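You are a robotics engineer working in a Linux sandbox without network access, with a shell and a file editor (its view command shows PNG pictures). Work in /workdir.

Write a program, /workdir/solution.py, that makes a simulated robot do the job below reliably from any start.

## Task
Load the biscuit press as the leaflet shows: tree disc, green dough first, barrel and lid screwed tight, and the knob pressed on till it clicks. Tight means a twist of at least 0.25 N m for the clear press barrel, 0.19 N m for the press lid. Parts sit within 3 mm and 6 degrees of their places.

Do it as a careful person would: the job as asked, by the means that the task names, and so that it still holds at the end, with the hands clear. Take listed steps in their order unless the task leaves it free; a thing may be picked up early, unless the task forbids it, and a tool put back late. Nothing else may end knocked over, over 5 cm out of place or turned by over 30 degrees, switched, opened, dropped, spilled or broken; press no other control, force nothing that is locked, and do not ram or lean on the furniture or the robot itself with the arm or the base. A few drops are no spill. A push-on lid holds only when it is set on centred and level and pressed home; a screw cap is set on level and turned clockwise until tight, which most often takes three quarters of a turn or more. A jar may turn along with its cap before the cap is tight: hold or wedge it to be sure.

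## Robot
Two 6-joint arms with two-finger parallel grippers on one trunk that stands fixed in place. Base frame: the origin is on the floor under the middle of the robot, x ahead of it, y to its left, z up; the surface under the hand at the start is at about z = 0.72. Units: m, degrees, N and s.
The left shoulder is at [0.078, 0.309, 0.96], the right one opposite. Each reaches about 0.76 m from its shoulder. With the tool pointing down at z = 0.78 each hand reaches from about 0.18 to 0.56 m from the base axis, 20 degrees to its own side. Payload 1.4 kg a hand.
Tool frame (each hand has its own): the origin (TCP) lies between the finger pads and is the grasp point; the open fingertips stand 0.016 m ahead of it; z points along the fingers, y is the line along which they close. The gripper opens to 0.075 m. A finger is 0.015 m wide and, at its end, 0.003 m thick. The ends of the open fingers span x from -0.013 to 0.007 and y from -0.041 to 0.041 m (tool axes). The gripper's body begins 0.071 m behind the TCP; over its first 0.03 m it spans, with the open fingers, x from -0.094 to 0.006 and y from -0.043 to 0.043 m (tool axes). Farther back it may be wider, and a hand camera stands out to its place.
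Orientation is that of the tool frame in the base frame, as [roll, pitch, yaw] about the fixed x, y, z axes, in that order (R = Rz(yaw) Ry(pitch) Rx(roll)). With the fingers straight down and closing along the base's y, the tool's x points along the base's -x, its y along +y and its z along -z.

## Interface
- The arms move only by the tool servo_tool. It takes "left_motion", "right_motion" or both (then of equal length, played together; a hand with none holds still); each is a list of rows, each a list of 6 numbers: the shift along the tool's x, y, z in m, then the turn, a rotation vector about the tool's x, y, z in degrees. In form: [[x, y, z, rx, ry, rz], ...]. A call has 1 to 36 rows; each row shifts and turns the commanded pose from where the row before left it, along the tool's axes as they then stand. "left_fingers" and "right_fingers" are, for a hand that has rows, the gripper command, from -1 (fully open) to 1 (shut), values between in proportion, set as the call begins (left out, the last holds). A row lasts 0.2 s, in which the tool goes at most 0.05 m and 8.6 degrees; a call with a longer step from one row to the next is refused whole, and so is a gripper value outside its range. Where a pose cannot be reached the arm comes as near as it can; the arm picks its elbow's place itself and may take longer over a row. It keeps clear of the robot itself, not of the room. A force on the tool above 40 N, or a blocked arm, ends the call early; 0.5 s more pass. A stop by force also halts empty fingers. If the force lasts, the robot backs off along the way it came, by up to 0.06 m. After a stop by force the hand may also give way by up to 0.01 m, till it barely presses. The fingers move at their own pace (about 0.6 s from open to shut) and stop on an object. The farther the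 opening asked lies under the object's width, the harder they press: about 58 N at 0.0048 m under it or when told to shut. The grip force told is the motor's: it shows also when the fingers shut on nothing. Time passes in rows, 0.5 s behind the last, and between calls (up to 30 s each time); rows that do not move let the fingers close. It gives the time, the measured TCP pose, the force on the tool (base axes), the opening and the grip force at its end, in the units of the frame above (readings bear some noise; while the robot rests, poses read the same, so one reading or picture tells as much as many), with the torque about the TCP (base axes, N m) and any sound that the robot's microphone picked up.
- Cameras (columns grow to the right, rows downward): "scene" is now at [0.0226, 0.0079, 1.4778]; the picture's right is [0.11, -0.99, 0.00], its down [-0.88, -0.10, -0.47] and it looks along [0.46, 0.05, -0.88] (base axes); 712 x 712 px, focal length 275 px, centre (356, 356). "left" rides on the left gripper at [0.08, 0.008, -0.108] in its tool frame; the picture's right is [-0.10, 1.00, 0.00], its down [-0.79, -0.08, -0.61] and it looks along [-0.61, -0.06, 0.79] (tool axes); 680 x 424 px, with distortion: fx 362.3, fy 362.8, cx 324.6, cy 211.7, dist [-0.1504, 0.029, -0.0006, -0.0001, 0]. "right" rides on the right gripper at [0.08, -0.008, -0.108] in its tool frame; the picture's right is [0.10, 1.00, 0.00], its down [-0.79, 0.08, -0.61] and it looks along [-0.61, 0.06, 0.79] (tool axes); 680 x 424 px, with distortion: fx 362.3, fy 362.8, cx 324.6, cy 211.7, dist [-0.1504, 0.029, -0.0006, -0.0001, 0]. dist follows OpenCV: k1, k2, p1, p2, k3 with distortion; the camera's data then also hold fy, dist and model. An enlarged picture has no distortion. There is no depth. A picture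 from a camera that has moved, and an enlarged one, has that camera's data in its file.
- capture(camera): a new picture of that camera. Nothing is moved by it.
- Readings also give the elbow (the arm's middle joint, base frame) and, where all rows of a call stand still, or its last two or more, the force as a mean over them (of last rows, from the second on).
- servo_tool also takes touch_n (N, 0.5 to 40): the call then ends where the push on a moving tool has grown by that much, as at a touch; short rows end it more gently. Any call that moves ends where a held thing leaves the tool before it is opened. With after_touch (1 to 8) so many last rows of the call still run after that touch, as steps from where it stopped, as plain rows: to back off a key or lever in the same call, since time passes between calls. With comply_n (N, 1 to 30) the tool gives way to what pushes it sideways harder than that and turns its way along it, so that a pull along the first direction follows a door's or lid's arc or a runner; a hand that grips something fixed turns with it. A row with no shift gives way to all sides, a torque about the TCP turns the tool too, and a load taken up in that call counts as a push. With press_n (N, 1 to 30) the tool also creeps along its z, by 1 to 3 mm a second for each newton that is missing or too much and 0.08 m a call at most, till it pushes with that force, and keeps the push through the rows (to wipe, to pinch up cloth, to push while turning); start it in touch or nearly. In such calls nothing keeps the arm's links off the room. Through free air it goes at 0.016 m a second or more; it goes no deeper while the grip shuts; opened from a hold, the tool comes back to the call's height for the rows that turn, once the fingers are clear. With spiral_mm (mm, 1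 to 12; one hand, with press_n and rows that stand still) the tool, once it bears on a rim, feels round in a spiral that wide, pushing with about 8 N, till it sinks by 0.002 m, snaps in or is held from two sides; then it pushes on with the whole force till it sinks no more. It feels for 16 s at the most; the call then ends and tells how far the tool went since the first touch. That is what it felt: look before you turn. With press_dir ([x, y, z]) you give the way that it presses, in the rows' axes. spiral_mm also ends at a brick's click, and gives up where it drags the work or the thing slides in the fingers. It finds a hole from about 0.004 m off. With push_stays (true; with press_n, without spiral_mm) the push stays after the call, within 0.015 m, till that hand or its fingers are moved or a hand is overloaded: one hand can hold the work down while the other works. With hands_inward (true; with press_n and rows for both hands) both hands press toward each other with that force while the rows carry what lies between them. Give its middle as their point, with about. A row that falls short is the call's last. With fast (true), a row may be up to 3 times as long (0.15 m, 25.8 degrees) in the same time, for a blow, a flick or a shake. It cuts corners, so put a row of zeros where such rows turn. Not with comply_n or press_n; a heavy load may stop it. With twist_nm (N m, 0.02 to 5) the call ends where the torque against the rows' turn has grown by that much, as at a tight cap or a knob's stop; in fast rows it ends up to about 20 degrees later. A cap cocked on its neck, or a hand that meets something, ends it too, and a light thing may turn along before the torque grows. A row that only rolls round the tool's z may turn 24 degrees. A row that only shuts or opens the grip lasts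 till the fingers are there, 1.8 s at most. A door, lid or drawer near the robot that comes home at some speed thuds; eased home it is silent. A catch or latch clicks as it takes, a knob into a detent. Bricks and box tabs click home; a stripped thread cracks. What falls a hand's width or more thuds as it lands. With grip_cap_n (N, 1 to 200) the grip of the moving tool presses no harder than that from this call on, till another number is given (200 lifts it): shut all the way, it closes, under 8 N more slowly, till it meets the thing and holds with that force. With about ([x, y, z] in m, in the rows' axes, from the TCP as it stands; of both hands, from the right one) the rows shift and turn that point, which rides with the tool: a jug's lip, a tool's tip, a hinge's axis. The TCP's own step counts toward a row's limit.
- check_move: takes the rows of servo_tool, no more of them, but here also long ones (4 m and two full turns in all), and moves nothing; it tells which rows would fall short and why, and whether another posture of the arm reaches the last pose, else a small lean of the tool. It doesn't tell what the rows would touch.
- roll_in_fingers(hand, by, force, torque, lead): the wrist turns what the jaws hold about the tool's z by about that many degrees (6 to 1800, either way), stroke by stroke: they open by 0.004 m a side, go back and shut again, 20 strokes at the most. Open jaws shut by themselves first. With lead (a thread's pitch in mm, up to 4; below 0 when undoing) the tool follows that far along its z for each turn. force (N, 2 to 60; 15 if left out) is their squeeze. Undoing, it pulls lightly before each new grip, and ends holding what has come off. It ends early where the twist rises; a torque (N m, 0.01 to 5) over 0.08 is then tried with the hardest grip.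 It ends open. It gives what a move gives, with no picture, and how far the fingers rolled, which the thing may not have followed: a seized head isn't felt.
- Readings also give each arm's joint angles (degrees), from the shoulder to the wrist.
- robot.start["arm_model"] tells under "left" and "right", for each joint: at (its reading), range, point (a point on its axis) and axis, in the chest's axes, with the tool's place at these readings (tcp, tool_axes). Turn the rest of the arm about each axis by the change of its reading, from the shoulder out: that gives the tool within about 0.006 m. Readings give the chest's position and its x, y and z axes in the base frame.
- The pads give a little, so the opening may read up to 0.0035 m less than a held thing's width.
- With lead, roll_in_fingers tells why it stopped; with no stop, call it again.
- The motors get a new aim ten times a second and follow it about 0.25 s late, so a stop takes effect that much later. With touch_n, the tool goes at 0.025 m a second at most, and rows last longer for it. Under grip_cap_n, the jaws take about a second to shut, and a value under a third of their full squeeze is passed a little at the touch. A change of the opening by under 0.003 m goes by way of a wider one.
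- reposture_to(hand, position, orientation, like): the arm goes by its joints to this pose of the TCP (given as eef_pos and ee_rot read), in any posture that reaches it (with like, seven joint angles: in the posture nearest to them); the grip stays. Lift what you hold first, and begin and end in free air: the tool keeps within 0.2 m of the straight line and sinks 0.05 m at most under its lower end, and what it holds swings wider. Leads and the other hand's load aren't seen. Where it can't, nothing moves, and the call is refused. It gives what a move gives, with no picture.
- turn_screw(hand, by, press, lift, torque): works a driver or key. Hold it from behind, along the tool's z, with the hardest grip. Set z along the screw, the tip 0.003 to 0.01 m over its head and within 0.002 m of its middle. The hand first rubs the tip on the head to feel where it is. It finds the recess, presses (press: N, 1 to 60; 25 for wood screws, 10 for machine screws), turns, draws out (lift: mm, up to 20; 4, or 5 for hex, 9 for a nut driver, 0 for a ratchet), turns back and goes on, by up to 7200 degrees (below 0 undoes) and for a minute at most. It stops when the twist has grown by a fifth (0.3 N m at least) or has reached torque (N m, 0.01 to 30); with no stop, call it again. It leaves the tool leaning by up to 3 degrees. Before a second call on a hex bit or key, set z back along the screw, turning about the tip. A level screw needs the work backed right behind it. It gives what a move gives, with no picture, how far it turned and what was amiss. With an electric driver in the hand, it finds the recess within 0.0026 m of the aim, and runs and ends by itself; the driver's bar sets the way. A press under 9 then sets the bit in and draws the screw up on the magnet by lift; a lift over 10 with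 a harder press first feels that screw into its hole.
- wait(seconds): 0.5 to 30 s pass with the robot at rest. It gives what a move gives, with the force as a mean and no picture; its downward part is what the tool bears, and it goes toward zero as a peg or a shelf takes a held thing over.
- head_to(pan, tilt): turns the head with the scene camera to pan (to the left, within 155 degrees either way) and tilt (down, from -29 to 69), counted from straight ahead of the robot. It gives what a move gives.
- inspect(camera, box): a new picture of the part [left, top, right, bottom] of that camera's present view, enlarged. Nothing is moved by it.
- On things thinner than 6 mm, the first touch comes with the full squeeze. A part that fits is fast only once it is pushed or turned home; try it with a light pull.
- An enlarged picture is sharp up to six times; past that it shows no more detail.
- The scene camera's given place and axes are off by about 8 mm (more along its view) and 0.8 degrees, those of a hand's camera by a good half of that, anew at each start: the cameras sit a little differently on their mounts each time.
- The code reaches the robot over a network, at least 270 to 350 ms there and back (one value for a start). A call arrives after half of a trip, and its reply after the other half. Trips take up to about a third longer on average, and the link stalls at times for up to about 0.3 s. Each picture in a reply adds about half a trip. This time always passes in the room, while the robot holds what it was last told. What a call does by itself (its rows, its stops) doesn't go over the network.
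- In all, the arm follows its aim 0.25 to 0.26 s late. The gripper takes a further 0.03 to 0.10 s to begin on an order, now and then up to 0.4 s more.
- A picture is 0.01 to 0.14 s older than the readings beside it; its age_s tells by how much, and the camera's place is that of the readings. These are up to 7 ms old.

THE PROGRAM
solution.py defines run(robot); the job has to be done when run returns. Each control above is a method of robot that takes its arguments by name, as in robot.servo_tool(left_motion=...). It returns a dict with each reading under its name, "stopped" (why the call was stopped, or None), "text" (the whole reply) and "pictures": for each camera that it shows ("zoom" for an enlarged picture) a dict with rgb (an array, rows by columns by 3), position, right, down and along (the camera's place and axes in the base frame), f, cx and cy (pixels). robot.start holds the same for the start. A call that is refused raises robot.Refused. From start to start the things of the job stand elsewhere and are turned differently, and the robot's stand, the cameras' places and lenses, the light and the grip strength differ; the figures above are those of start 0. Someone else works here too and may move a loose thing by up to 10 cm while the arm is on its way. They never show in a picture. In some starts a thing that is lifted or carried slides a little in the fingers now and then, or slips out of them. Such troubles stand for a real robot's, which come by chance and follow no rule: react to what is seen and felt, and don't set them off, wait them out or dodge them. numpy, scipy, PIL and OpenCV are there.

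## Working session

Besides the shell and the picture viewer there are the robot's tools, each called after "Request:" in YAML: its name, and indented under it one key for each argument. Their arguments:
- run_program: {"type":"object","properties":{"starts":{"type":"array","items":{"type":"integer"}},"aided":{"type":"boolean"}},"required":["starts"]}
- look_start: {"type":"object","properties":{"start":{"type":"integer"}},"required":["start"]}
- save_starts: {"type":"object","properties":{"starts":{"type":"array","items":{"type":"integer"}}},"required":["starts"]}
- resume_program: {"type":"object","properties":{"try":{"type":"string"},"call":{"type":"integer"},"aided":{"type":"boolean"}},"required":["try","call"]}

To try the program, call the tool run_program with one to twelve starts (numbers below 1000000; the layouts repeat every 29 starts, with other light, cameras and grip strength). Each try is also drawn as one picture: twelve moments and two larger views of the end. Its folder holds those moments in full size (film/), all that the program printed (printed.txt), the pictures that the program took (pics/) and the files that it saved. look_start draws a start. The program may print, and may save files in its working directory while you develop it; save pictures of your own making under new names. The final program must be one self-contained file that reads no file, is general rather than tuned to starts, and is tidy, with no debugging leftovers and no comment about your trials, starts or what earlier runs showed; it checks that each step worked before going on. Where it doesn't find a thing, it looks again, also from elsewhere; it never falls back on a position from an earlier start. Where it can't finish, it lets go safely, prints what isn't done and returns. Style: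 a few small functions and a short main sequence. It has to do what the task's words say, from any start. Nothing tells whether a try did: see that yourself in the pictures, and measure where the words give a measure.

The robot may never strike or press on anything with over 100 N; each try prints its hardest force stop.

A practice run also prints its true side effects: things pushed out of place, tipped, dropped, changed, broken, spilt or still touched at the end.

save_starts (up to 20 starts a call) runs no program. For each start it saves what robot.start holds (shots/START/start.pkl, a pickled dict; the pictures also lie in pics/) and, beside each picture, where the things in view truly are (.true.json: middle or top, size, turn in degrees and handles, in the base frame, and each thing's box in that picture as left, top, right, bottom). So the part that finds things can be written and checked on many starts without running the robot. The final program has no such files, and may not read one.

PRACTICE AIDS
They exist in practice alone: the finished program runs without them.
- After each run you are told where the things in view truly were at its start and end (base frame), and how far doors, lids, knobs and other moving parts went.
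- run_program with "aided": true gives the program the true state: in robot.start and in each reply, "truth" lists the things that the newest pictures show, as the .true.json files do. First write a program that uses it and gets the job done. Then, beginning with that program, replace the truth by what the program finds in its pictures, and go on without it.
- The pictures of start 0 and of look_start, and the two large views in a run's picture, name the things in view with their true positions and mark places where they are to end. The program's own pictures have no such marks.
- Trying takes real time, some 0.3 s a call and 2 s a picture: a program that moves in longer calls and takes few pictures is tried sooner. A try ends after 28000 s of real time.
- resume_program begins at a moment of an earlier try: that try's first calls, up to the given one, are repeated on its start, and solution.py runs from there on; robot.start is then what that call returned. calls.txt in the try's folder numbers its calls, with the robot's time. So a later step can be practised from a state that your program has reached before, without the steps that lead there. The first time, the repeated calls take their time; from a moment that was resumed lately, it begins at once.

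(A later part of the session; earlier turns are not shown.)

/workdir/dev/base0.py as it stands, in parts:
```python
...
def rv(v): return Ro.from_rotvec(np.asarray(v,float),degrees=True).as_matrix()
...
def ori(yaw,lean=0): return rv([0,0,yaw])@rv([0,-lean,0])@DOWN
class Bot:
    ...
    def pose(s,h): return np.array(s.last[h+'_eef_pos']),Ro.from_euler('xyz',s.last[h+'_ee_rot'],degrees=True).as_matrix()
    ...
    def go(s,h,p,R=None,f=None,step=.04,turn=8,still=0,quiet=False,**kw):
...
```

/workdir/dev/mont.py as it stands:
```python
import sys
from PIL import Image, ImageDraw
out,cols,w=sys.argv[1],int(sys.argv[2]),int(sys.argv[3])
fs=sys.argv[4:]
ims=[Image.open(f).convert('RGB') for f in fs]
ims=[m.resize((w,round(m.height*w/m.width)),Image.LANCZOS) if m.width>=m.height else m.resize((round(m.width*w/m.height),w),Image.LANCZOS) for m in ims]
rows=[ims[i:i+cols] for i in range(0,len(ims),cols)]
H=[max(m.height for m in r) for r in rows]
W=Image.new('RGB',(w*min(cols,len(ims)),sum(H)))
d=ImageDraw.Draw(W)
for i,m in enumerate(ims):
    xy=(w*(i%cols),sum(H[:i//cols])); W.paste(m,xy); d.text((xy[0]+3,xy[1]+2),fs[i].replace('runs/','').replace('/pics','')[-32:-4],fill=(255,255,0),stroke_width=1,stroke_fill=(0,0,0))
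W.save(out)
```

View /workdir/tmp/a.png

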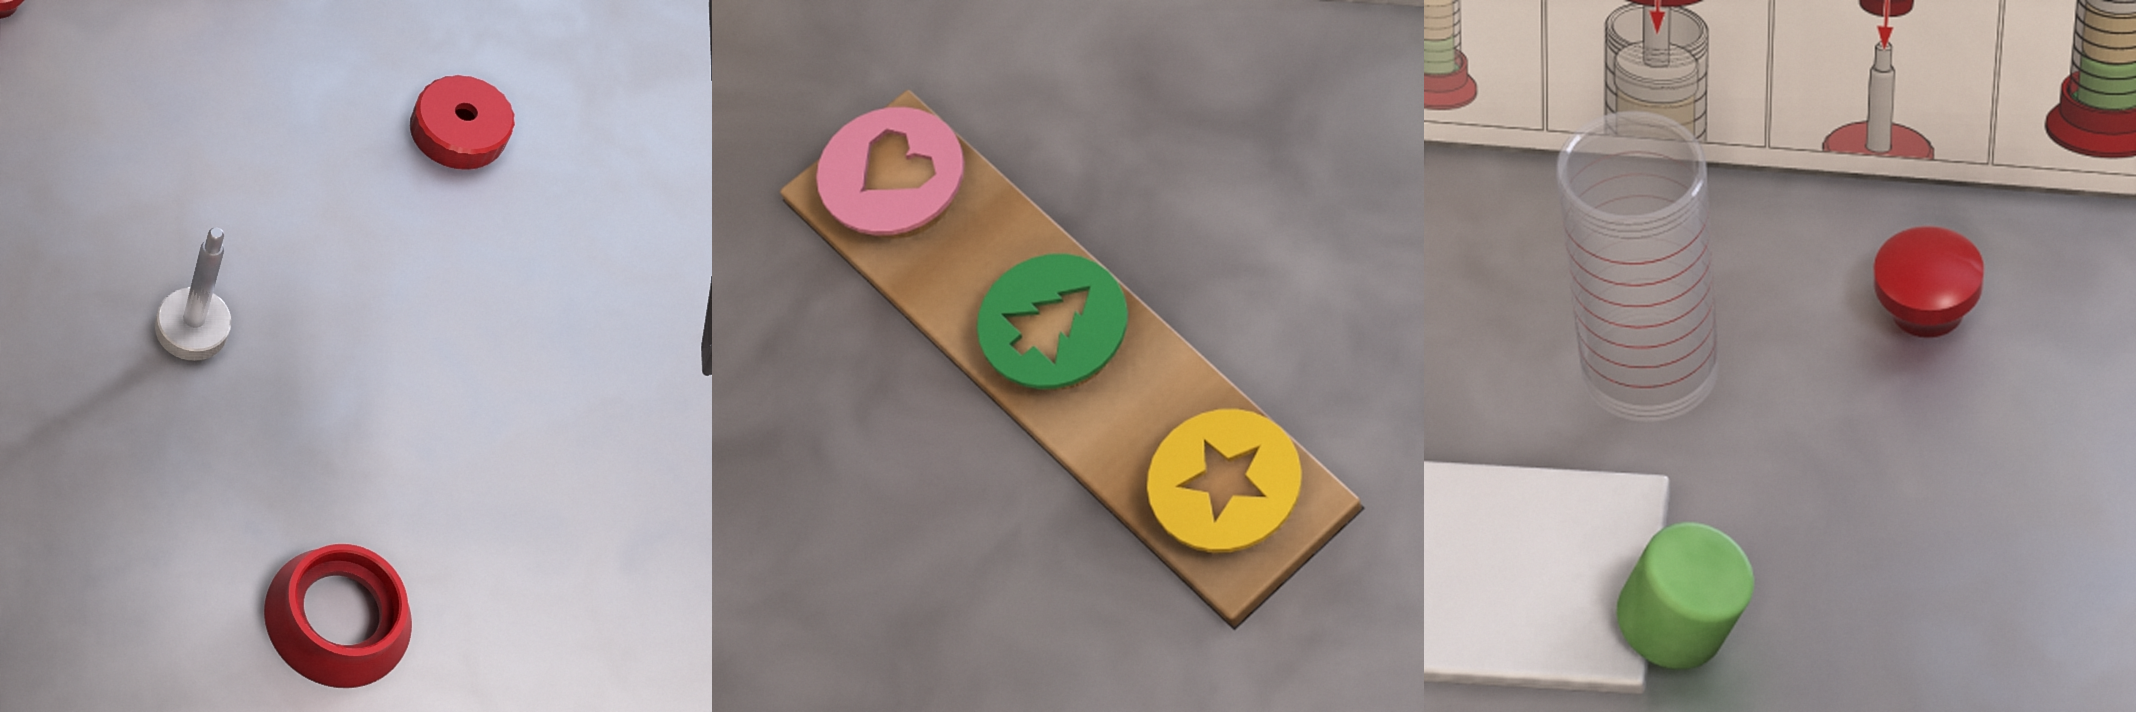

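```bash
cd /workdir; python3 dev/mont.py tmp/a.png 3 680 runs/003_start0/pics/06*.png; tail -22 runs/003_start0/calls.txt | cut -c1-150
```

```text
32 36.1 s servo_tool
33 37.1 s servo_tool
34 38.2 s servo_tool
35 39.3 s servo_tool
36 40.3 s servo_tool
37 41.8 s servo_tool
38 43.6 s servo_tool
39 46.1 s servo_tool
40 48.5 s servo_tool
41 51.1 s servo_tool
42 53.4 s servo_tool
43 55.5 s servo_tool
44 56.8 s servo_tool
45 58.0 s servo_tool
46 59.3 s servo_tool
47 60.5 s servo_tool
48 62.0 s servo_tool
49 65.1 s servo_tool
50 65.4 s inspect
51 69.0 s servo_tool
52 69.3 s inspect
53 69.9 s capture
```

View /workdir/tmp/a.png

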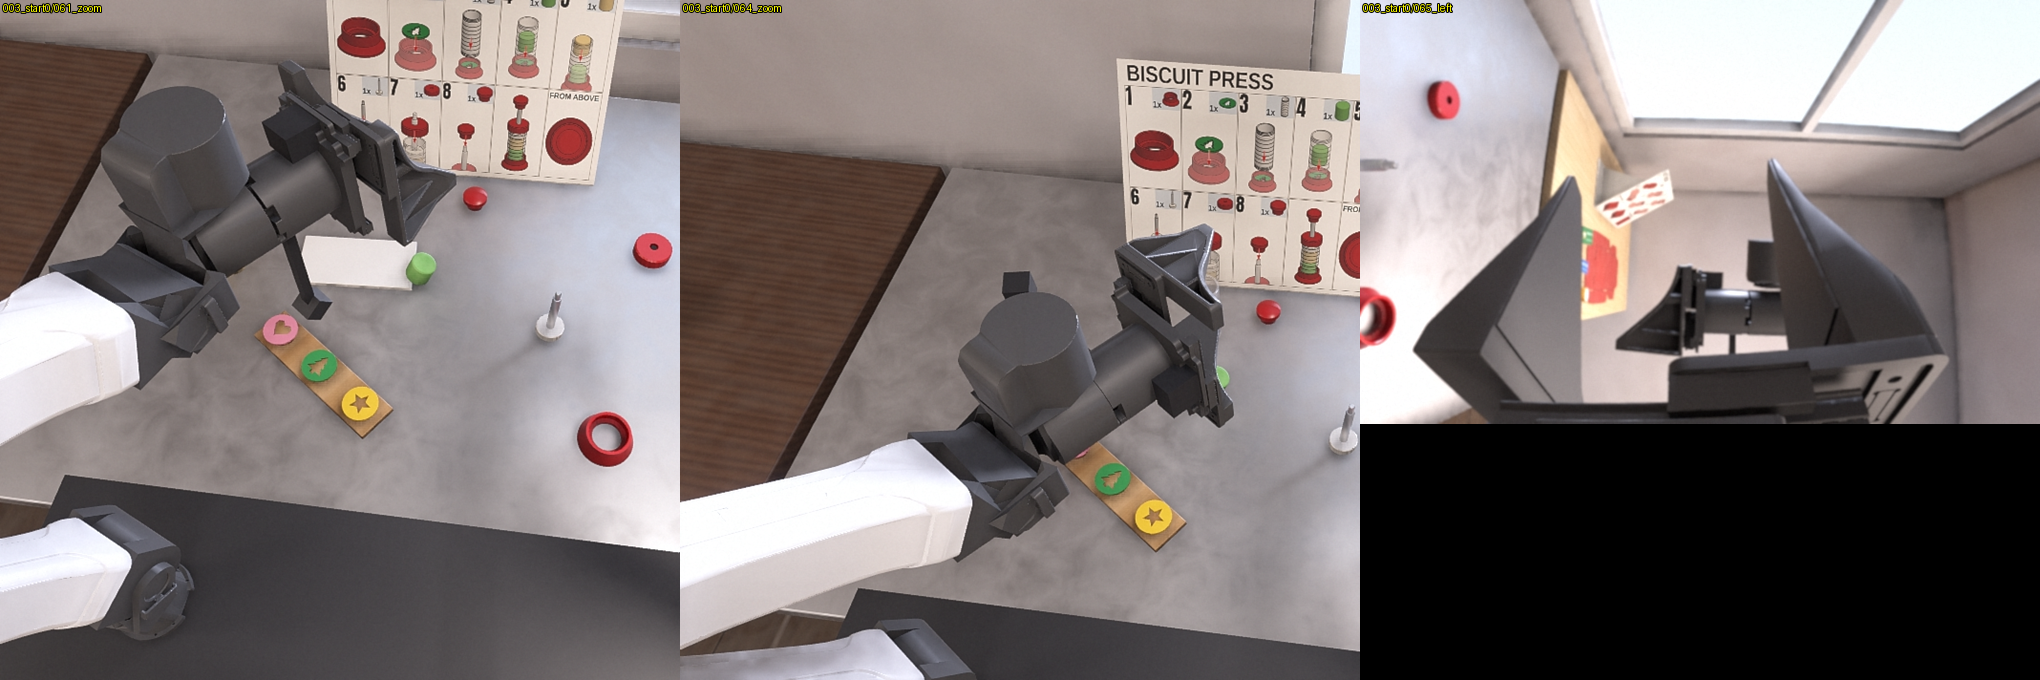

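```bash
cd /workdir; cat >> dev/base0.py <<'E'
    def cam(s,h):
        if not hasattr(s,'mount'):
            s.mount={}
            for k,sg in (('left',1),('right',-1)):
                M=np.array([[-.098*sg,.9952,0],[-.787,-.077*sg,-.612],[-.609,-.06*sg,.791]]).T
                s.mount[k]=(np.array([.08,.008*sg,-.108]),M)
        p,R=s.pose(h); return p+R@s.mount[h][0],R@s.mount[h][1]
    def zoom(s,h,pt,rad,tag=None):
        if h=='scene':
            c=s.r.start['pictures'].get('scene') or s.__dict__.get('sc') or s.r.capture(camera='scene')['pictures']['scene']; s.sc=c
            v=np.array([c['right'],c['down'],c['along']])@(np.array(pt)-c['position'])
            u=v[:2]/v[2]*c['f']+356; r=c['f']*rad/v[2]; W,H=712,712
        else:
            p,R=s.cam(h); v=R.T@(np.array(pt)-p); x=v[:2]/v[2]; r2=x@x
            u=x*(1-.1504*r2+.029*r2*r2)*362.3+[324.6,211.7]; r=362*rad/v[2]; W,H=680,424
        box=[int(max(0,u[0]-r)),int(max(0,u[1]-r)),int(min(W,u[0]+r)),int(min(H,u[1]+r))]
        a=s.r.inspect(camera=h,box=box); z=a['pictures']['zoom']
        print('zoom',tag,box,a['text'],z['rgb'].shape,z['f'],z['cx'],z['cy'])
        if tag:
            from PIL import Image
            Image.fromarray(z['rgb']).save(tag+'.png')
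            pickle.dump(({k:v for k,v in z.items() if k!='rgb'},{k:v for k,v in s.last.items() if k!='pictures'},a.get('truth')),open(tag+'.pkl','wb'))
        return z
def T(rep,n): return np.array([t for t in rep['truth'] if n in t['name']][0]['centre'])
def TT(rep,*ns):
    print('   ','; '.join(f"{n} {t['centre']} yaw {t.get('yaw')} tilt {t.get('tilt')} {t.get('foot_top_z')}" for n in ns for t in rep['truth'] if n in t['name']))
def bearing(h,p): return np.degrees(np.arctan2(p[1]-(.3 if h=='left' else -.3),p[0]-.06))
E
cat > dev/e2.py <<'E'
def run(robot):
    b=Bot(robot); S=robot.start
    b.go('left',[.25,.45,1.0],ori(30))
    for n,hh,rad in (('foot',.013,.05),('cream',.017,.04),('lid',.009,.045),('knob',.013,.035),('press plunger',.047,.065),('barrel',.049,.07),('tree',0,.045)):
        c=T(S,n); h='left' if n=='tree' else 'right'; y=bearing(h,c); d=rv([0,0,y])[:,0]; k=n.split()[-1]
        if n=='tree': b.go('right',[.25,-.45,1.0],ori(-30))
        b.go(h,[c[0],c[1],.90],ori(y),quiet=True)
        b.go(h,c+[0,0,hh+.025],ori(y)); b.zoom(h,c,rad+.005,k+'_0')
        b.go(h,[c[0],c[1],.90],ori(y),quiet=True)
        if n in ('barrel',): continue
        b.go(h,[c[0],c[1],.90],ori(y,35),quiet=True)
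        b.go(h,c+[0,0,max(hh,.03)],ori(y,35)); b.zoom(h,c,rad+.005,k+'_1')
        b.go(h,[c[0],c[1],.90],ori(y,35),quiet=True)
    for i,R in enumerate([ori(0,115),ori(-90,90)@rv([0,0,65])]):
        b.go('left',[.35,.0,1.05],R); print(b.last['left_joint angles'])
        p,R=b.pose('left'); b.zoom('scene',p-R[:,2]*.08,.13,f'hand_{i}')
E
cat dev/base0.py dev/e2.py > solution.py
```

```text
(no output)
```

Request:
run_program:
  starts: [10]
  aided: true

```text
start 10: the program ran to its end; ended at 87 s after 58 calls; force stops 0; side effects: none; picture: runs/004_start10/film.png
truly, at the start (base frame, m): biscuit press foot middle [0.494, -0.274, 0.733], turned 147.0 degrees; tree disc middle [0.395, 0.206, 0.741], turned -102.0 degrees; green dough roll middle [0.611, 0.163, 0.737], turned 137.0 degrees; cream dough roll middle [0.394, -0.159, 0.737], turned -83.0 degrees; press plunger middle [0.335, -0.429, 0.767], turned 162.0 degrees; clear press barrel middle [0.256, -0.338, 0.769], turned 59.0 degrees; press lid middle [0.457, -0.059, 0.728], turned -58.0 degrees; plunger knob middle [0.334, -0.03, 0.733], turned -99.0 degrees; star disc middle [0.379, 0.128, 0.741], turned -102.0 degrees; disc holder middle [0.395, 0.206, 0.73], turned -12.0 degrees; dough board middle [0.51, 0.16, 0.724], turned 0.0 degrees; heart disc middle [0.411, 0.284, 0.741], turned -102.0 degrees
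truly, at the end (base frame, m): biscuit press foot middle [0.494, -0.274, 0.733], turned 147.0 degrees; tree disc middle [0.395, 0.206, 0.741], turned -102.0 degrees; green dough roll middle [0.611, 0.163, 0.737], turned 137.0 degrees; cream dough roll middle [0.394, -0.159, 0.737], turned -83.0 degrees; press plunger middle [0.335, -0.429, 0.767], turned 162.0 degrees; clear press barrel middle [0.256, -0.338, 0.769], turned 59.0 degrees; press lid middle [0.457, -0.059, 0.728], turned -58.0 degrees; plunger knob middle [0.334, -0.03, 0.733], turned -99.0 degrees; star disc middle [0.379, 0.128, 0.741], turned -102.0 degrees; disc holder middle [0.395, 0.206, 0.73], turned -12.0 degrees; dough board middle [0.51, 0.16, 0.724], turned 0.0 degrees; heart disc middle [0.411, 0.284, 0.741], turned -102.0 degrees; leaflet middle [0.696, -0.145, 0.853], turned -84.0 degrees
] 2.35 times; it has an f, cx and cy of its own (423, 680, 3) 852.7 320.2 372.6
#32 t48.2 r p[ 0.3369 -0.0293  0.766 ] e[2.9 0.7 3. ] r[ 1.2 -1.3 -0.4] F[1.3, -0.3, 1.7] T[-0.06, 0.06, -0.01] w0.075 g0.0 
zoom knob_1 [231, 20, 436, 225] 1.96 times; it has an f, cx and cy of its own (423, 680, 3) 708.7 321.0 396.9
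#36 t54.7 r p[ 0.3323 -0.4308  0.838 ] e[-2.7 -1.8 -1. ] r[ 0.6 -1.7 -0.6] F[1.0, -0.6, 0.3] T[0.06, 0.04, 0.04] w0.075 g0.1 
zoom plunger_0 [194, 0, 459, 258] 1.54 times; it has an f, cx and cy of its own (423, 680, 3) 556.7 336.5 350.5
#40 t60.0 r p[ 0.3338 -0.4325  0.8106] e[-1.2 -3.5 -3.4] r[ 0.4 -0.9 -0. ] F[0.2, -0.2, 1.5] T[-0.01, 0.02, 0.04] w0.075 g0.1 
zoom plunger_1 [166, 0, 511, 276] 1.41 times; it has an f, cx and cy of its own (423, 680, 3) 510.3 316.6 328.4
#44 t65.3 r p[ 0.2545 -0.342   0.8399] e[-1.5 -4.  -3.1] r[ 0.6 -1.6 -0.4] F[1.1, -0.7, 0.9] T[0.0, 0.04, 0.02] w0.075 g0.0 
zoom barrel_0 [188, 0, 473, 266] 1.48 times; it has an f, cx and cy of its own (423, 680, 3) 537.7 329.8 340.3
#47 t68.9 r p[ 0.242  -0.4527  0.9898] e[ -8.   -2.7 -10.2] r[ 0.2 -1.3 -0.7] F[-1.3, 2.1, -1.4] T[-0.04, 0.02, -0.01] w0.075 g0.0 
#49 t73.1 l p[0.3982 0.2041 0.7709] e[ 3.2 -1.9  4.9] r[-0.4 -0.7  0.6] F[1.1, -0.6, 0.9] T[-0.01, 0.0, 0.02] w0.075 g0.1 
zoom tree_0 [209, 39, 442, 272] 1.74 times; it has an f, cx and cy of its own (423, 680, 3) 630.9 338.2 316.2
#53 t78.9 l p[0.3983 0.2047 0.7771] e[ 3.3 -1.3  6.1] r[-0.3 -0.5  0.3] F[0.4, -0.5, 1.6] T[0.02, 0.08, 0.01] w0.075 g0.0 
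zoom tree_1 [191, 0, 447, 243] 1.63 times; it has an f, cx and cy of its own (423, 680, 3) 589.7 350.0 371.2
#56 t84.2 l p[0.3585 0.0401 1.024 ] e[  8.5  40.1 -26. ] r[ 2.3 15.1 -2.5] F[-0.4, 1.3, 1.5] T[0.02, -0.01, -0.05] w0.075 g0.1  left hand out of reach, approached as far as the arm can: row 10 (row 10: joint 4 at its end (1 is at the shoulder); short by 0.022 m and 8.0 degrees)
[63.2, 10.1, 0.0, 148.1, -87.4, 148.8, -18.5]
zoom hand_0 [195, 282, 364, 452] 4.19 times; it has an f, cx and cy of its own (712, 712, 3) 1433.6 676.4 309.9
#58 t86.4 l p[0.3593 0.0352 1.027 ] e[  9.3  35.2 -23. ] r[-45.2  40.   60.6] F[0.4, -0.9, -2.5] T[-0.01, 0.01, -0.01] w0.075 g0.1  left hand out of reach, approached as far as the arm can: row 3 (row 3: joint 4 at its end (1 is at the shoulder); short by 0.002 m and 7.0 degrees)
[59.1, 6.6, 0.0, 154.2, -87.9, 131.1, -20.1]
zoom hand_1 [186, 282, 355, 451] 4.21 times; it has an f, cx and cy of its own (712, 712, 3) 1442.1 716.2 311.8
```

```bash
cd /workdir; D=$(ls -d runs/* | tail -1); ls $D; head -40 $D/printed.txt
```

```text
barrel_0.pkl
barrel_0.png
calls.txt
cream_0.pkl
cream_0.png
cream_1.pkl
cream_1.png
film
film.png
foot_0.pkl
foot_0.png
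foot_1.pkl
foot_1.png
hand_0.pkl
hand_0.png
hand_1.pkl
hand_1.png
knob_0.pkl
knob_0.png
knob_1.pkl
knob_1.png
lid_0.pkl
lid_0.png
lid_1.pkl
lid_1.png
pics
plunger_0.pkl
plunger_0.png
plunger_1.pkl
plunger_1.png
printed.txt
solution.py
tree_0.pkl
tree_0.png
tree_1.pkl
tree_1.png
#2 t3.1 l p[0.2461 0.4482 0.9997] e[-3.9 -1.8 -0.3] r[0.5 0.2 0.4] F[-1.4, -2.0, -1.2] T[0.04, -0.02, 0.0] w0.075 g0.0 
#4 t6.8 r p[ 0.4966 -0.2728  0.7791] e[2.6 1.2 8.1] r[ 0.4 -0.9  0.1] F[2.5, -0.2, -0.3] T[-0.02, 0.05, 0.02] w0.075 g0.0 
zoom foot_0 [204, 22, 440, 258] 1.70 times; it has an f, cx and cy of its own (423, 680, 3) 617.6 344.7 342.9
#8 t12.8 r p[ 0.4985 -0.2733  0.7686] e[4.5 0.7 5.6] r[ 0.4 -0.6  0.1] F[0.9, -0.1, 0.6] T[-0.04, 0.08, 0.0] w0.075 g0.1 
zoom foot_1 [187, 0, 471, 256] 1.54 times; it has an f, cx and cy of its own (423, 680, 3) 558.4 332.0 353.1
#12 t18.6 r p[ 0.3971 -0.1582  0.7852] e[3.1 0.8 6.2] r[ 0.2 -0.9 -0.1] F[0.0, 0.5, 1.4] T[-0.04, 0.05, 0.04] w0.075 g0.0 
zoom cream_0 [231, 42, 422, 233] 2.13 times; it has an f, cx and cy of its own (423, 680, 3) 771.8 335.5 377.4
#16 t24.6 r p[ 0.3959 -0.1575  0.7697] e[1.9 1.5 2.7] r[ 0.2 -0.4  0. ] F[0.9, 0.8, 2.2] T[-0.01, 0.07, 0.0] w0.075 g0.1 
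zoom cream_1 [213, 9, 443, 239] 1.73 times; it has an f, cx and cy of its own (423, 680, 3) 628.5 333.4 375.0
#20 t30.5 r p[ 0.4576 -0.0637  0.7658] e[ 0.6 -4.7  3.8] r[ 0.3 -1.5 -0.8] F[-2.1, -0.9, -0.3] T[-0.06, 0.03, 0.0] w0.075 g0.0 
zoom lid_0 [225, 48, 444, 267] 1.86 times; it has an f, cx and cy of its own (423, 680, 3) 672.9 320.0 318.5
#24 t36.3 r p[ 0.4592 -0.0612  0.7667] e[ 2.2 -2.2  8.7] r[ 1.  -1.4 -0.5] F[-0.1, 0.7, 1.6] T[-0.04, 0.03, 0.01] w0.075 g0.0 
zoom lid_1 [212, 0, 463, 238] 1.66 times; it has an f, cx and cy of its own (423, 680, 3) 600.7 315.8 378.7
#28 t42.2 r p[ 0.3373 -0.0312  0.7748] e[ 3.3 -1.2  3.8] r[ 1.  -1.8 -0.2] F[-0.7, -0.5, 0.5] T[-0.04, -0.01, -0.02] w0.075 g0.0 
zoom knob_0 [245, 59, 420, 233] 2.35 times; it has an f, cx and cy of its own (423, 680, 3) 852.7 320.2 372.6
#32 t48.2 r p[ 0.3369 -0.0293  0.766 ] e[2.9 0.7 3. ] r[ 1.2 -1.3 -0.4] F[1.3, -0.3, 1.7] T[-0.06, 0.06, -0.01] w0.075 g0.0 
zoom knob_1 [231, 20, 436, 225] 1.96 times; it has an f, cx and cy of its own (423, 680, 3) 708.7 321.0 396.9
#36 t54.7 r p[ 0.3323 -0.4308  0.838 ] e[-2.7 -1.8 -1. ] r[ 0.6 -1.7 -0.6] F[1.0, -0.6, 0.3] T[0.06, 0.04, 0.04] w0.075 g0.1 
zoom plunger_0 [194, 0, 459, 258] 1.54 times; it has an f, cx and cy of its own (423, 680, 3) 556.7 336.5 350.5
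#40 t60.0 r p[ 0.3338 -0.4325  0.8106] e[-1.2 -3.5 -3.4] r[ 0.4 -0.9 -0. ] F[0.2, -0.2, 1.5] T[-0.01, 0.02, 0.04] w0.075 g0.1 
zoom plunger_1 [166, 0, 511, 276] 1.41 times; it has an f, cx and cy of its own (423, 680, 3) 510.3 316.6 328.4
#44 t65.3 r p[ 0.2545 -0.342   0.8399] e[-1.5 -4.  -3.1] r[ 0.6 -1.6 -0.4] F[1.1, -0.7, 0.9] T[0.0, 0.04, 0.02] w0.075 g0.0 
zoom barrel_0 [188, 0, 473, 266] 1.48 times; it has an f, cx and cy of its own (423, 680, 3) 537.7 329.8 340.3
#47 t68.9 r p[ 0.242  -0.4527  0.9898] e[ -8.   -2.7 -10.2] r[ 0.2 -1.3 -0.7] F[-1.3, 2.1, -1.4] T[-0.04, 0.02, -0.01] w0.075 g0.0 
#49 t73.1 l p[0.3982 0.2041 0.7709] e[ 3.2 -1.9  4.9] r[-0.4 -0.7  0.6] F[1.1, -0.6, 0.9] T[-0.01, 0.0, 0.02] w0.075 g0.1 
zoom tree_0 [209, 39, 442, 272] 1.74 times; it has an f, cx and cy of its own (423, 680, 3) 630.9 338.2 316.2
#53 t78.9 l p[0.3983 0.2047 0.7771] e[ 3.3 -1.3  6.1] r[-0.3 -0.5  0.3] F[0.4, -0.5, 1.6] T[0.02, 0.08, 0.01] w0.075 g0.0 
zoom tree_1 [191, 0, 447, 243] 1.63 times; it has an f, cx and cy of its own (423, 680, 3) 589.7 350.0 371.2
#56 t84.2 l p[0.3585 0.0401 1.024 ] e[  8.5  40.1 -26. ] r[ 2.3 15.1 -2.5] F[-0.4, 1.3, 1.5] T[0.02, -0.01, -0.05] w0.075 g0.1  left hand out of reach, approached as far as the arm can: row 10 (row 10: joint 4 at its end (1 is at the shoulder); short by 0.022 m and 8.0 degrees)
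[63.2, 10.1, 0.0, 148.1, -87.4, 148.8, -18.5]
zoom hand_0 [195, 282, 364, 452] 4.19 times; it has an f, cx and cy of its own (712, 712, 3) 1433.6 676.4 309.9
#58 t86.4 l p[0.3593 0.0352 1.027 ] e[  9.3  35.2 -23. ] r[-45.2  40.   60.6] F[0.4, -0.9, -2.5] T[-0.01, 0.01, -0.01] w0.075 g0.1  left hand out of reach, approached as far as the arm can: row 3 (row 3: joint 4 at its end (1 is at the shoulder); short by 0.002 m and 7.0 degrees)
[59.1, 6.6, 0.0, 154.2, -87.9, 131.1, -20.1]
zoom hand_1 [186, 282, 355, 451] 4.21 times; it has an f, cx and cy of its own (712, 712, 3) 1442.1 716.2 311.8
```

```bash
cd /workdir; D=runs/004_start10; python3 dev/mont.py tmp/a.png 3 680 $D/{foot_0,foot_1,cream_1,lid_0,lid_1,knob_0,knob_1,plunger_0,plunger_1,barrel_0,tree_0,tree_1}.png
```

```text
(no output)
```

View /workdir/tmp/a.png

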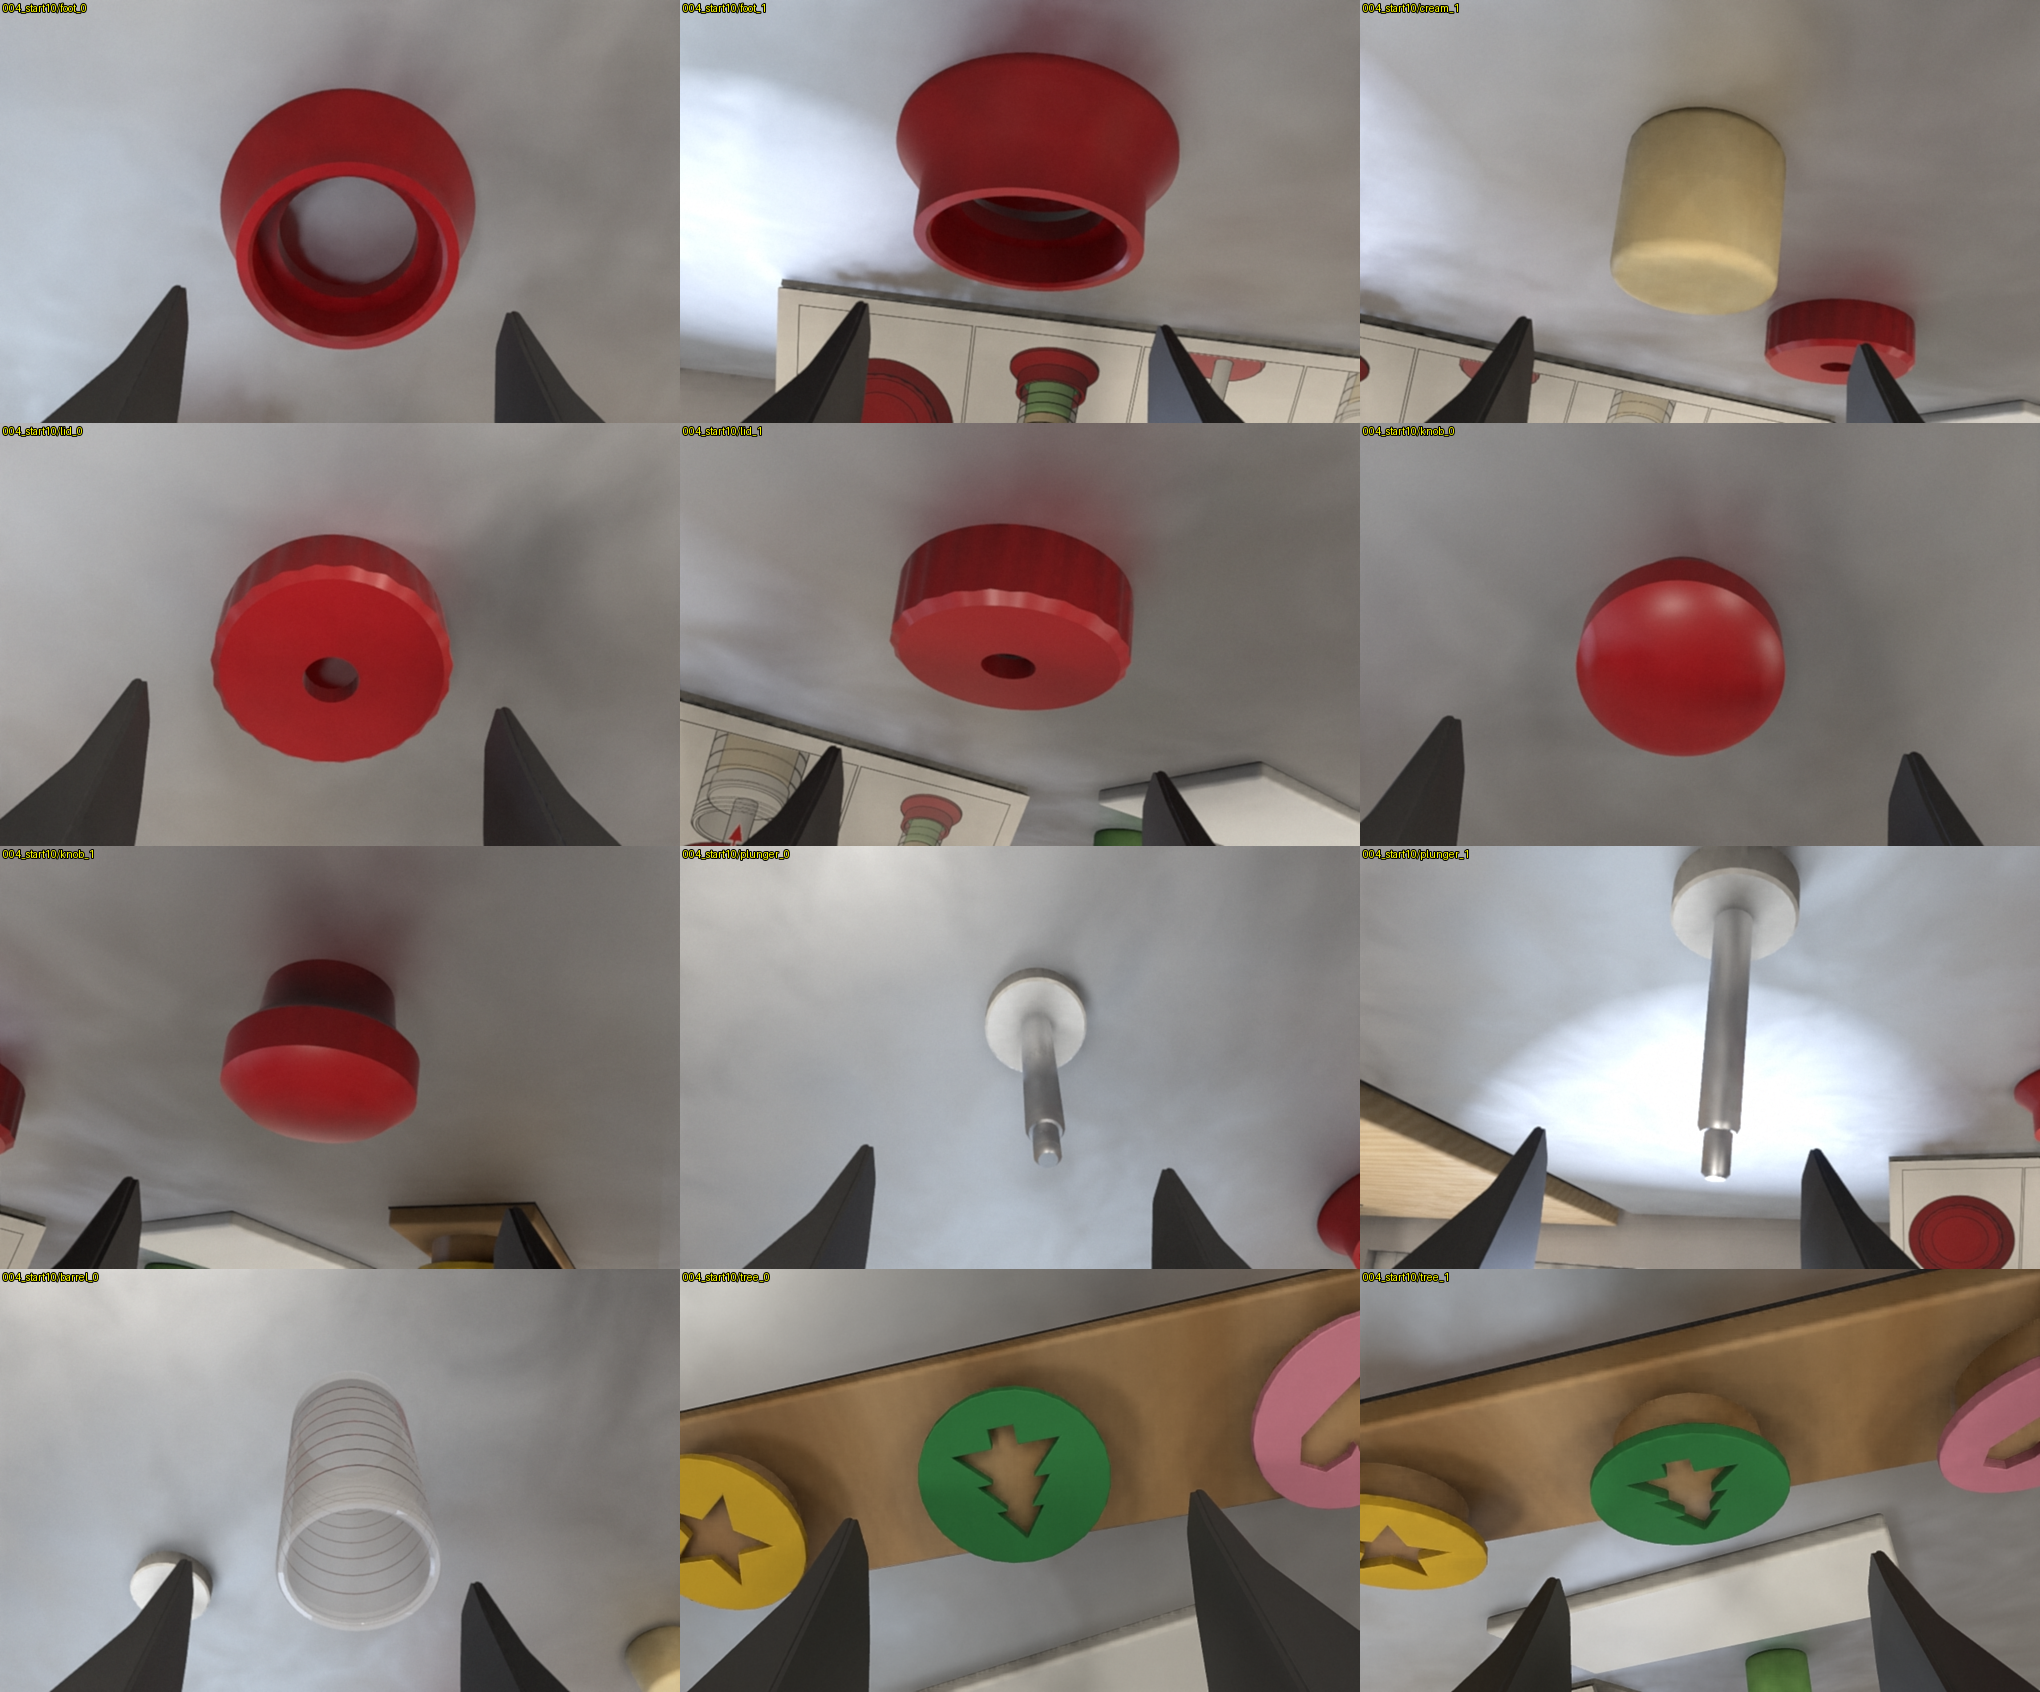

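```bash
cd /workdir; cat > dev/vis0.py <<'E'
import numpy as np, cv2, pickle
from scipy.spatial.transform import Rotation as Ro
np.set_printoptions(precision=4,suppress=True,linewidth=170)
def unit(v): return v/np.linalg.norm(v,axis=-1,keepdims=True)
class View:
    def __init__(s,c,rgb):
        s.rgb=rgb; s.img=rgb.astype(np.float32); s.f=c['f']; s.c=np.array([c['cx'],c['cy']])-.5
        s.p=np.array(c['position']); u,_,v=np.linalg.svd(np.array([c['right'],c['down'],c['along']]).T); s.R=u@v
    def px(s,P):
        v=(P-s.p)@s.R; return v[...,:2]/v[...,2:]*s.f+s.c
def load(tag):
    c,rep,tr=pickle.load(open(tag+'.pkl','rb'))
    v=View(c,cv2.imread(tag+'.png')[...,::-1].copy()); v.rep=rep; v.truth=tr; return v
def frame(a):
    x=unit(np.cross([0,1,0.],a)); return np.array([x,np.cross(a,x),a]).T
def hits(prof,eye,P):
    """least t with eye+t(P-eye) on the surface"""
    d=P-eye; a,b=prof,np.roll(prof,-1,0); best=np.full(len(P),np.inf)
    for (r0,z0),(r1,z1) in zip(a,b):
        if r0==0 and r1==0: continue
        with np.errstate(all='ignore'):
            if abs(z1-z0)<1e-7:
                t=(z0-eye[2])/d[:,2]; r=np.hypot(*(eye[:2]+t[:,None]*d[:,:2]).T)
                best=np.where((r>=min(r0,r1))&(r<=max(r0,r1))&(t>0),np.minimum(best,t),best); continue
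            k=(r1-r0)/(z1-z0); re=r0+k*(eye[2]-z0); rd=k*d[:,2]
            A=d[:,0]**2+d[:,1]**2-rd**2; B=d[:,:2]@eye[:2]-re*rd; C=eye[:2]@eye[:2]-re*re
            for sg in (-1,1):
                t=(-B+sg*np.sqrt(B*B-A*C))/A; z=eye[2]+t*d[:,2]
                best=np.where((z>=min(z0,z1))&(z<=max(z0,z1))&(t>0),np.minimum(best,t),best)
    return best
def contour(prof,eye,creases=(),rings=(),n=72,clear=False):
    """rows: vertex i, share toward next, angle, kind (0 outline,1 crease,2 ring), side (0: circle; +-1: generator)"""
    az=np.arctan2(eye[1],eye[0]); rows=[]
    for i,(r,z) in enumerate(prof):
        if r>0:
            m=max(16,int(n*r/.024)); rows+=[(i,0,a,0) for a in az+(np.arange(m)+.5)*2*np.pi/m]
        r1,z1=prof[(i+1)%len(prof)]
        if abs(z1-z)>1e-6 and r+r1>0:
            k=(r1-r)/(z1-z); c=(r+k*(eye[2]-z))/np.hypot(*eye[:2])
            if abs(c)<1:
                m=int(np.hypot(r1-r,z1-z)/(.15/n)*.7+.5)
                rows+=[(i,(j+.5)/m,az+sg*np.arccos(c),sg) for sg in (-1,1) for j in range(m)]
    rows=np.array(rows); P,T=points(prof,rows,eye)
    N=unit(np.cross(T,P-eye)); L=np.linalg.norm(P-eye,axis=1)
    ha,hb=hits(prof,eye,P+N*3e-5),hits(prof,eye,P-N*3e-5)
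    N[hb>ha]*=-1; far=np.maximum(ha,hb)
    out=np.isinf(far)&np.isfinite(np.minimum(ha,hb))
    cre=~out&((1-np.minimum(ha,hb))*L<.0015)&((np.isin(rows[:,0],creases)&(rows[:,3]==0)&((1-far)*L<.0002))|((far-1)*L>.004))
    keep=out|cre
    return rows[keep],P[keep],N[keep],cre[keep].astype(int)
def points(prof,rows,eye):
    i=rows[:,0].astype(int); e=np.roll(prof,-1,0)[i]-prof[i]; r,z=(prof[i]+rows[:,1:2]*e).T; c,s=np.cos(rows[:,2]),np.sin(rows[:,2])
    return np.c_[r*c,r*s,z],np.where(rows[:,3:4]==0,np.c_[-s,c,0*c],np.c_[e[:,0]*c,e[:,0]*s,e[:,1]])
def edges(v,uv,n,reach,ridge=None):
    s=np.arange(-reach-3,reach+3.1,.5); q=(uv[:,None]+s[None,:,None]*n[:,None]).astype(np.float32)
    t=n[:,::-1]*[1,-1]
    a=sum(cv2.remap(v.img,(q+k*t[:,None]).astype(np.float32),None,cv2.INTER_CUBIC,borderMode=cv2.BORDER_REPLICATE) for k in (-1.5,-.5,.5,1.5))/4
    g=np.linalg.norm(a[:,7:-3]-a[:,3:-7],axis=2)
    if ridge is not None:
        gg=a[...,1]+a[...,2]; rr=np.maximum(0,(gg[:,:-10]+gg[:,10:])/2-gg[:,5:-5]); g=np.where(ridge[:,None],rr,g)
    s=s[5:-5]
    pk=(g[:,1:-1]>=g[:,:-2])&(g[:,1:-1]>=g[:,2:])
    j=np.argmax(g[:,1:-1]*pk*np.exp(-.5*(s[1:-1]/reach)**2),1)+1; k=np.arange(len(uv))
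    l,m,r=g[k,j-1],g[k,j],g[k,j+1]
    return s[j]+.25*np.clip((l-r)/np.minimum(l+r-2*m,-1e-6),-1,1),m*pk[k,j-1]
E
cat > dev/shape.py <<'E'
import sys; sys.path.insert(0,'dev')
from vis0 import *
from scipy.optimize import least_squares
M={
'foot':(lambda a:[(33,0),(36,0),(36,a[0]),(a[1],a[2]),(a[1],26),(a[3],26),(a[4],a[5]),(a[4],a[6]),(a[7],a[6]),(a[7],a[8]),(26,a[8])],[1.5,28,11,25.5,24.5,24.5,11,20,8],(4,5,6,8),.013),
'cream':(lambda a:[(0,0),(a[0]-a[2],0),(a[0]-a[2]*.3,a[2]*.3),(a[0],a[2]),(a[0],34-a[1]),(a[0]-a[1]*.3,34-a[1]*.3),(a[0]-a[1],34),(0,34)],[18.5,2,2],(),.017),
'lid':(lambda a:[(25,0),(27.75,0),(27.75,a[0]),(a[1],a[2]),(a[3],a[2]),(a[3],a[4]),(25,a[4])],[15,26.3,16.5,6.5,12],(4,),.0085),
'knob':(lambda a:[(0,0),(a[0],0),(a[1],a[2]),(19,a[3]),(19,a[4]),(a[5],a[6]),(0,a[7])],[13,13,11,14,21,12,24.5,25.5],(4,),.013),
'plunger':(lambda a:[(0,0),(20-a[7],0),(20,a[7]),(20,a[0]-1),(19,a[0]),(a[1],a[0]),(a[1],a[2]-.7),(a[1]-a[3],a[2]),(a[4],a[2]),(a[4],94-a[5]),(a[6],94),(0,94)],[10,5.5,84,.7,3.8,1.5,2.5,1],(3,),.047),
'tree':(lambda a:[(0,0),(23.5,0),(23.5,a[0]),(0,a[0])],[3],(2,),.0015),
}
def tilt(w): return unit(np.array([w[0],w[1],1.]))
def run(name,tags,free=True):
    fn,a0,cre,mid=M[name]; a=np.array(a0,float); V=[load(t) for t in tags]
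    X=[]
    for v in V:
        c=np.array([t for t in v.truth if t['name'].endswith(name) or t['name'].startswith(name) and name!='plunger'][0]['centre'])-[0,0,mid]; v.c0=c
        best=None
        gx,gy=[cv2.Sobel(cv2.GaussianBlur(v.img,(0,0),2),-1,*d) for d in ((1,0),(0,1))]
        for dz in np.arange(-.015,.016,.005):
            cc=c+unit(c-v.p)*dz
            rows,P,N,k=contour(np.array(fn(a))/1e3,v.p-cc); uv=v.px(P+cc); n=unit(v.px(P+cc+N*1e-4)-uv)
            S=0
            for u,m in zip(uv,n):
                S=S+np.minimum(np.linalg.norm(cv2.getRectSubPix(gx,(121,121),tuple(u))*m[0]+cv2.getRectSubPix(gy,(121,121),tuple(u))*m[1],axis=2),60)/len(uv)
            j=np.unravel_index(S.argmax(),S.shape)
            if best is None or S.max()>best[0]: best=S.max(),cc+v.R[:,:2]@(np.array(j[::-1])-60)/v.f*((cc-v.p)@v.R[:,2])
        X.append(np.r_[best[1],0,0])
    X=np.array(X)
    for it,reach in enumerate([12,8,6,6,5,4,3,3,2,2,2]):
        D=[]
        for v,x in zip(V,X):
            F=frame(tilt(x[3:])); rows,P,N,k=contour(np.array(fn(a))/1e3,F.T@(v.p-x[:3]),cre,n=144)
            uv=v.px(P@F.T+x[:3]); n=unit(v.px((P+N*1e-4)@F.T+x[:3])-uv); d,g=edges(v,uv,n,reach); ok=(g>5)&(uv[:,1]>3)&(uv[:,1]<420)
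            D.append((rows[ok],(uv+d[:,None]*n)[ok],n[ok],uv))
        def res(y):
            aa=y[:len(a)]; o=[(aa-a0)*(.3 if it>2 and free else 100)]
            for v,x,(rows,q,n,_) in zip(V,y[len(a):].reshape(-1,5),D):
                P,_=points(np.array(fn(aa))/1e3,rows,None); e=((v.px(P@frame(tilt(x[3:])).T+x[:3])-q)*n).sum(1)
                s=reach/5; o.append(np.sign(e)*s*np.sqrt(np.log1p((e/s)**2)))
            return np.concatenate(o)
        r=least_squares(res,np.r_[a,X.ravel()],x_scale='jac'); a=r.x[:len(a)]; X=r.x[len(a):].reshape(-1,5)
    print(name,np.round(a,2),'rms',np.sqrt(np.mean(r.fun**2)).round(3))
    for t,v,x,d in zip(tags,V,X,D):
        print('  ',t,((x[:3]-v.c0)*1e3).round(1),np.degrees(x[3:]).round(2))
        im=cv2.resize(v.rgb[...,::-1],None,fx=2,fy=2,interpolation=cv2.INTER_CUBIC)
        for u in d[3]: cv2.circle(im,tuple(np.round((u*2+.5)*16).astype(int)),14,(255,255,0),-1,cv2.LINE_AA,4)
        c=np.clip((d[3].mean(0)*2).astype(int),340,[1020,506]); cv2.imwrite('tmp/fit_'+t.split('/')[-1]+'.png',im[c[1]-340:c[1]+340,c[0]-340:c[0]+340])
if __name__=='__main__':
    for n in M: run(n,[f'runs/004_start10/{n}_{i}' for i in (0,1)])
E
python3 dev/shape.py; python3 dev/mont.py tmp/a.png 4 500 tmp/fit_{foot,lid,knob,plunger}_?.png
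```

```text
foot [ 3.05 28.53 11.87 25.5  24.46 24.98 13.97 19.04  8.01] rms 0.197
   runs/004_start10/foot_0 [3.9 3.3 2.9] [ 2.61 -0.11]
   runs/004_start10/foot_1 [ 2.2  5.2 -2.1] [ 2.6  -2.25]
cream [19.53  2.04  1.12] rms 0.227
   runs/004_start10/cream_0 [ 6.4  2.4 -5.5] [1.91 0.12]
   runs/004_start10/cream_1 [ 7.1  5.  -5.7] [ 1.43 -2.32]
lid [14.4  25.63 16.68  6.41 11.32] rms 0.258
   runs/004_start10/lid_0 [2.6 0.4 6. ] [2.18 0.75]
   runs/004_start10/lid_1 [-0.1 -0.7  0.5] [ 3.42 -1.18]
knob [13.   14.33 10.86 13.43 20.91 13.72 25.25 25.5 ] rms 0.166
   runs/004_start10/knob_0 [ 2.1 -2.   3.9] [2.17 1.08]
   runs/004_start10/knob_1 [ 1.2 -2.6 -1.3] [ 3.76 -0.43]
plunger [11.16  5.98 79.93  0.26  3.97  1.23  1.7   0.04] rms 0.235
   runs/004_start10/plunger_0 [5.3 7.3 1.1] [ 2.36 -1.17]
   runs/004_start10/plunger_1 [ 7.3 10.3 -2.1] [ 1.13 -3.1 ]
tree [2.53] rms 0.213
   runs/004_start10/tree_0 [-2. -2. -0.] [-1.4  -0.32]
   runs/004_start10/tree_1 [-1.3 -3.6  3.8] [-1.26  2.04]
```

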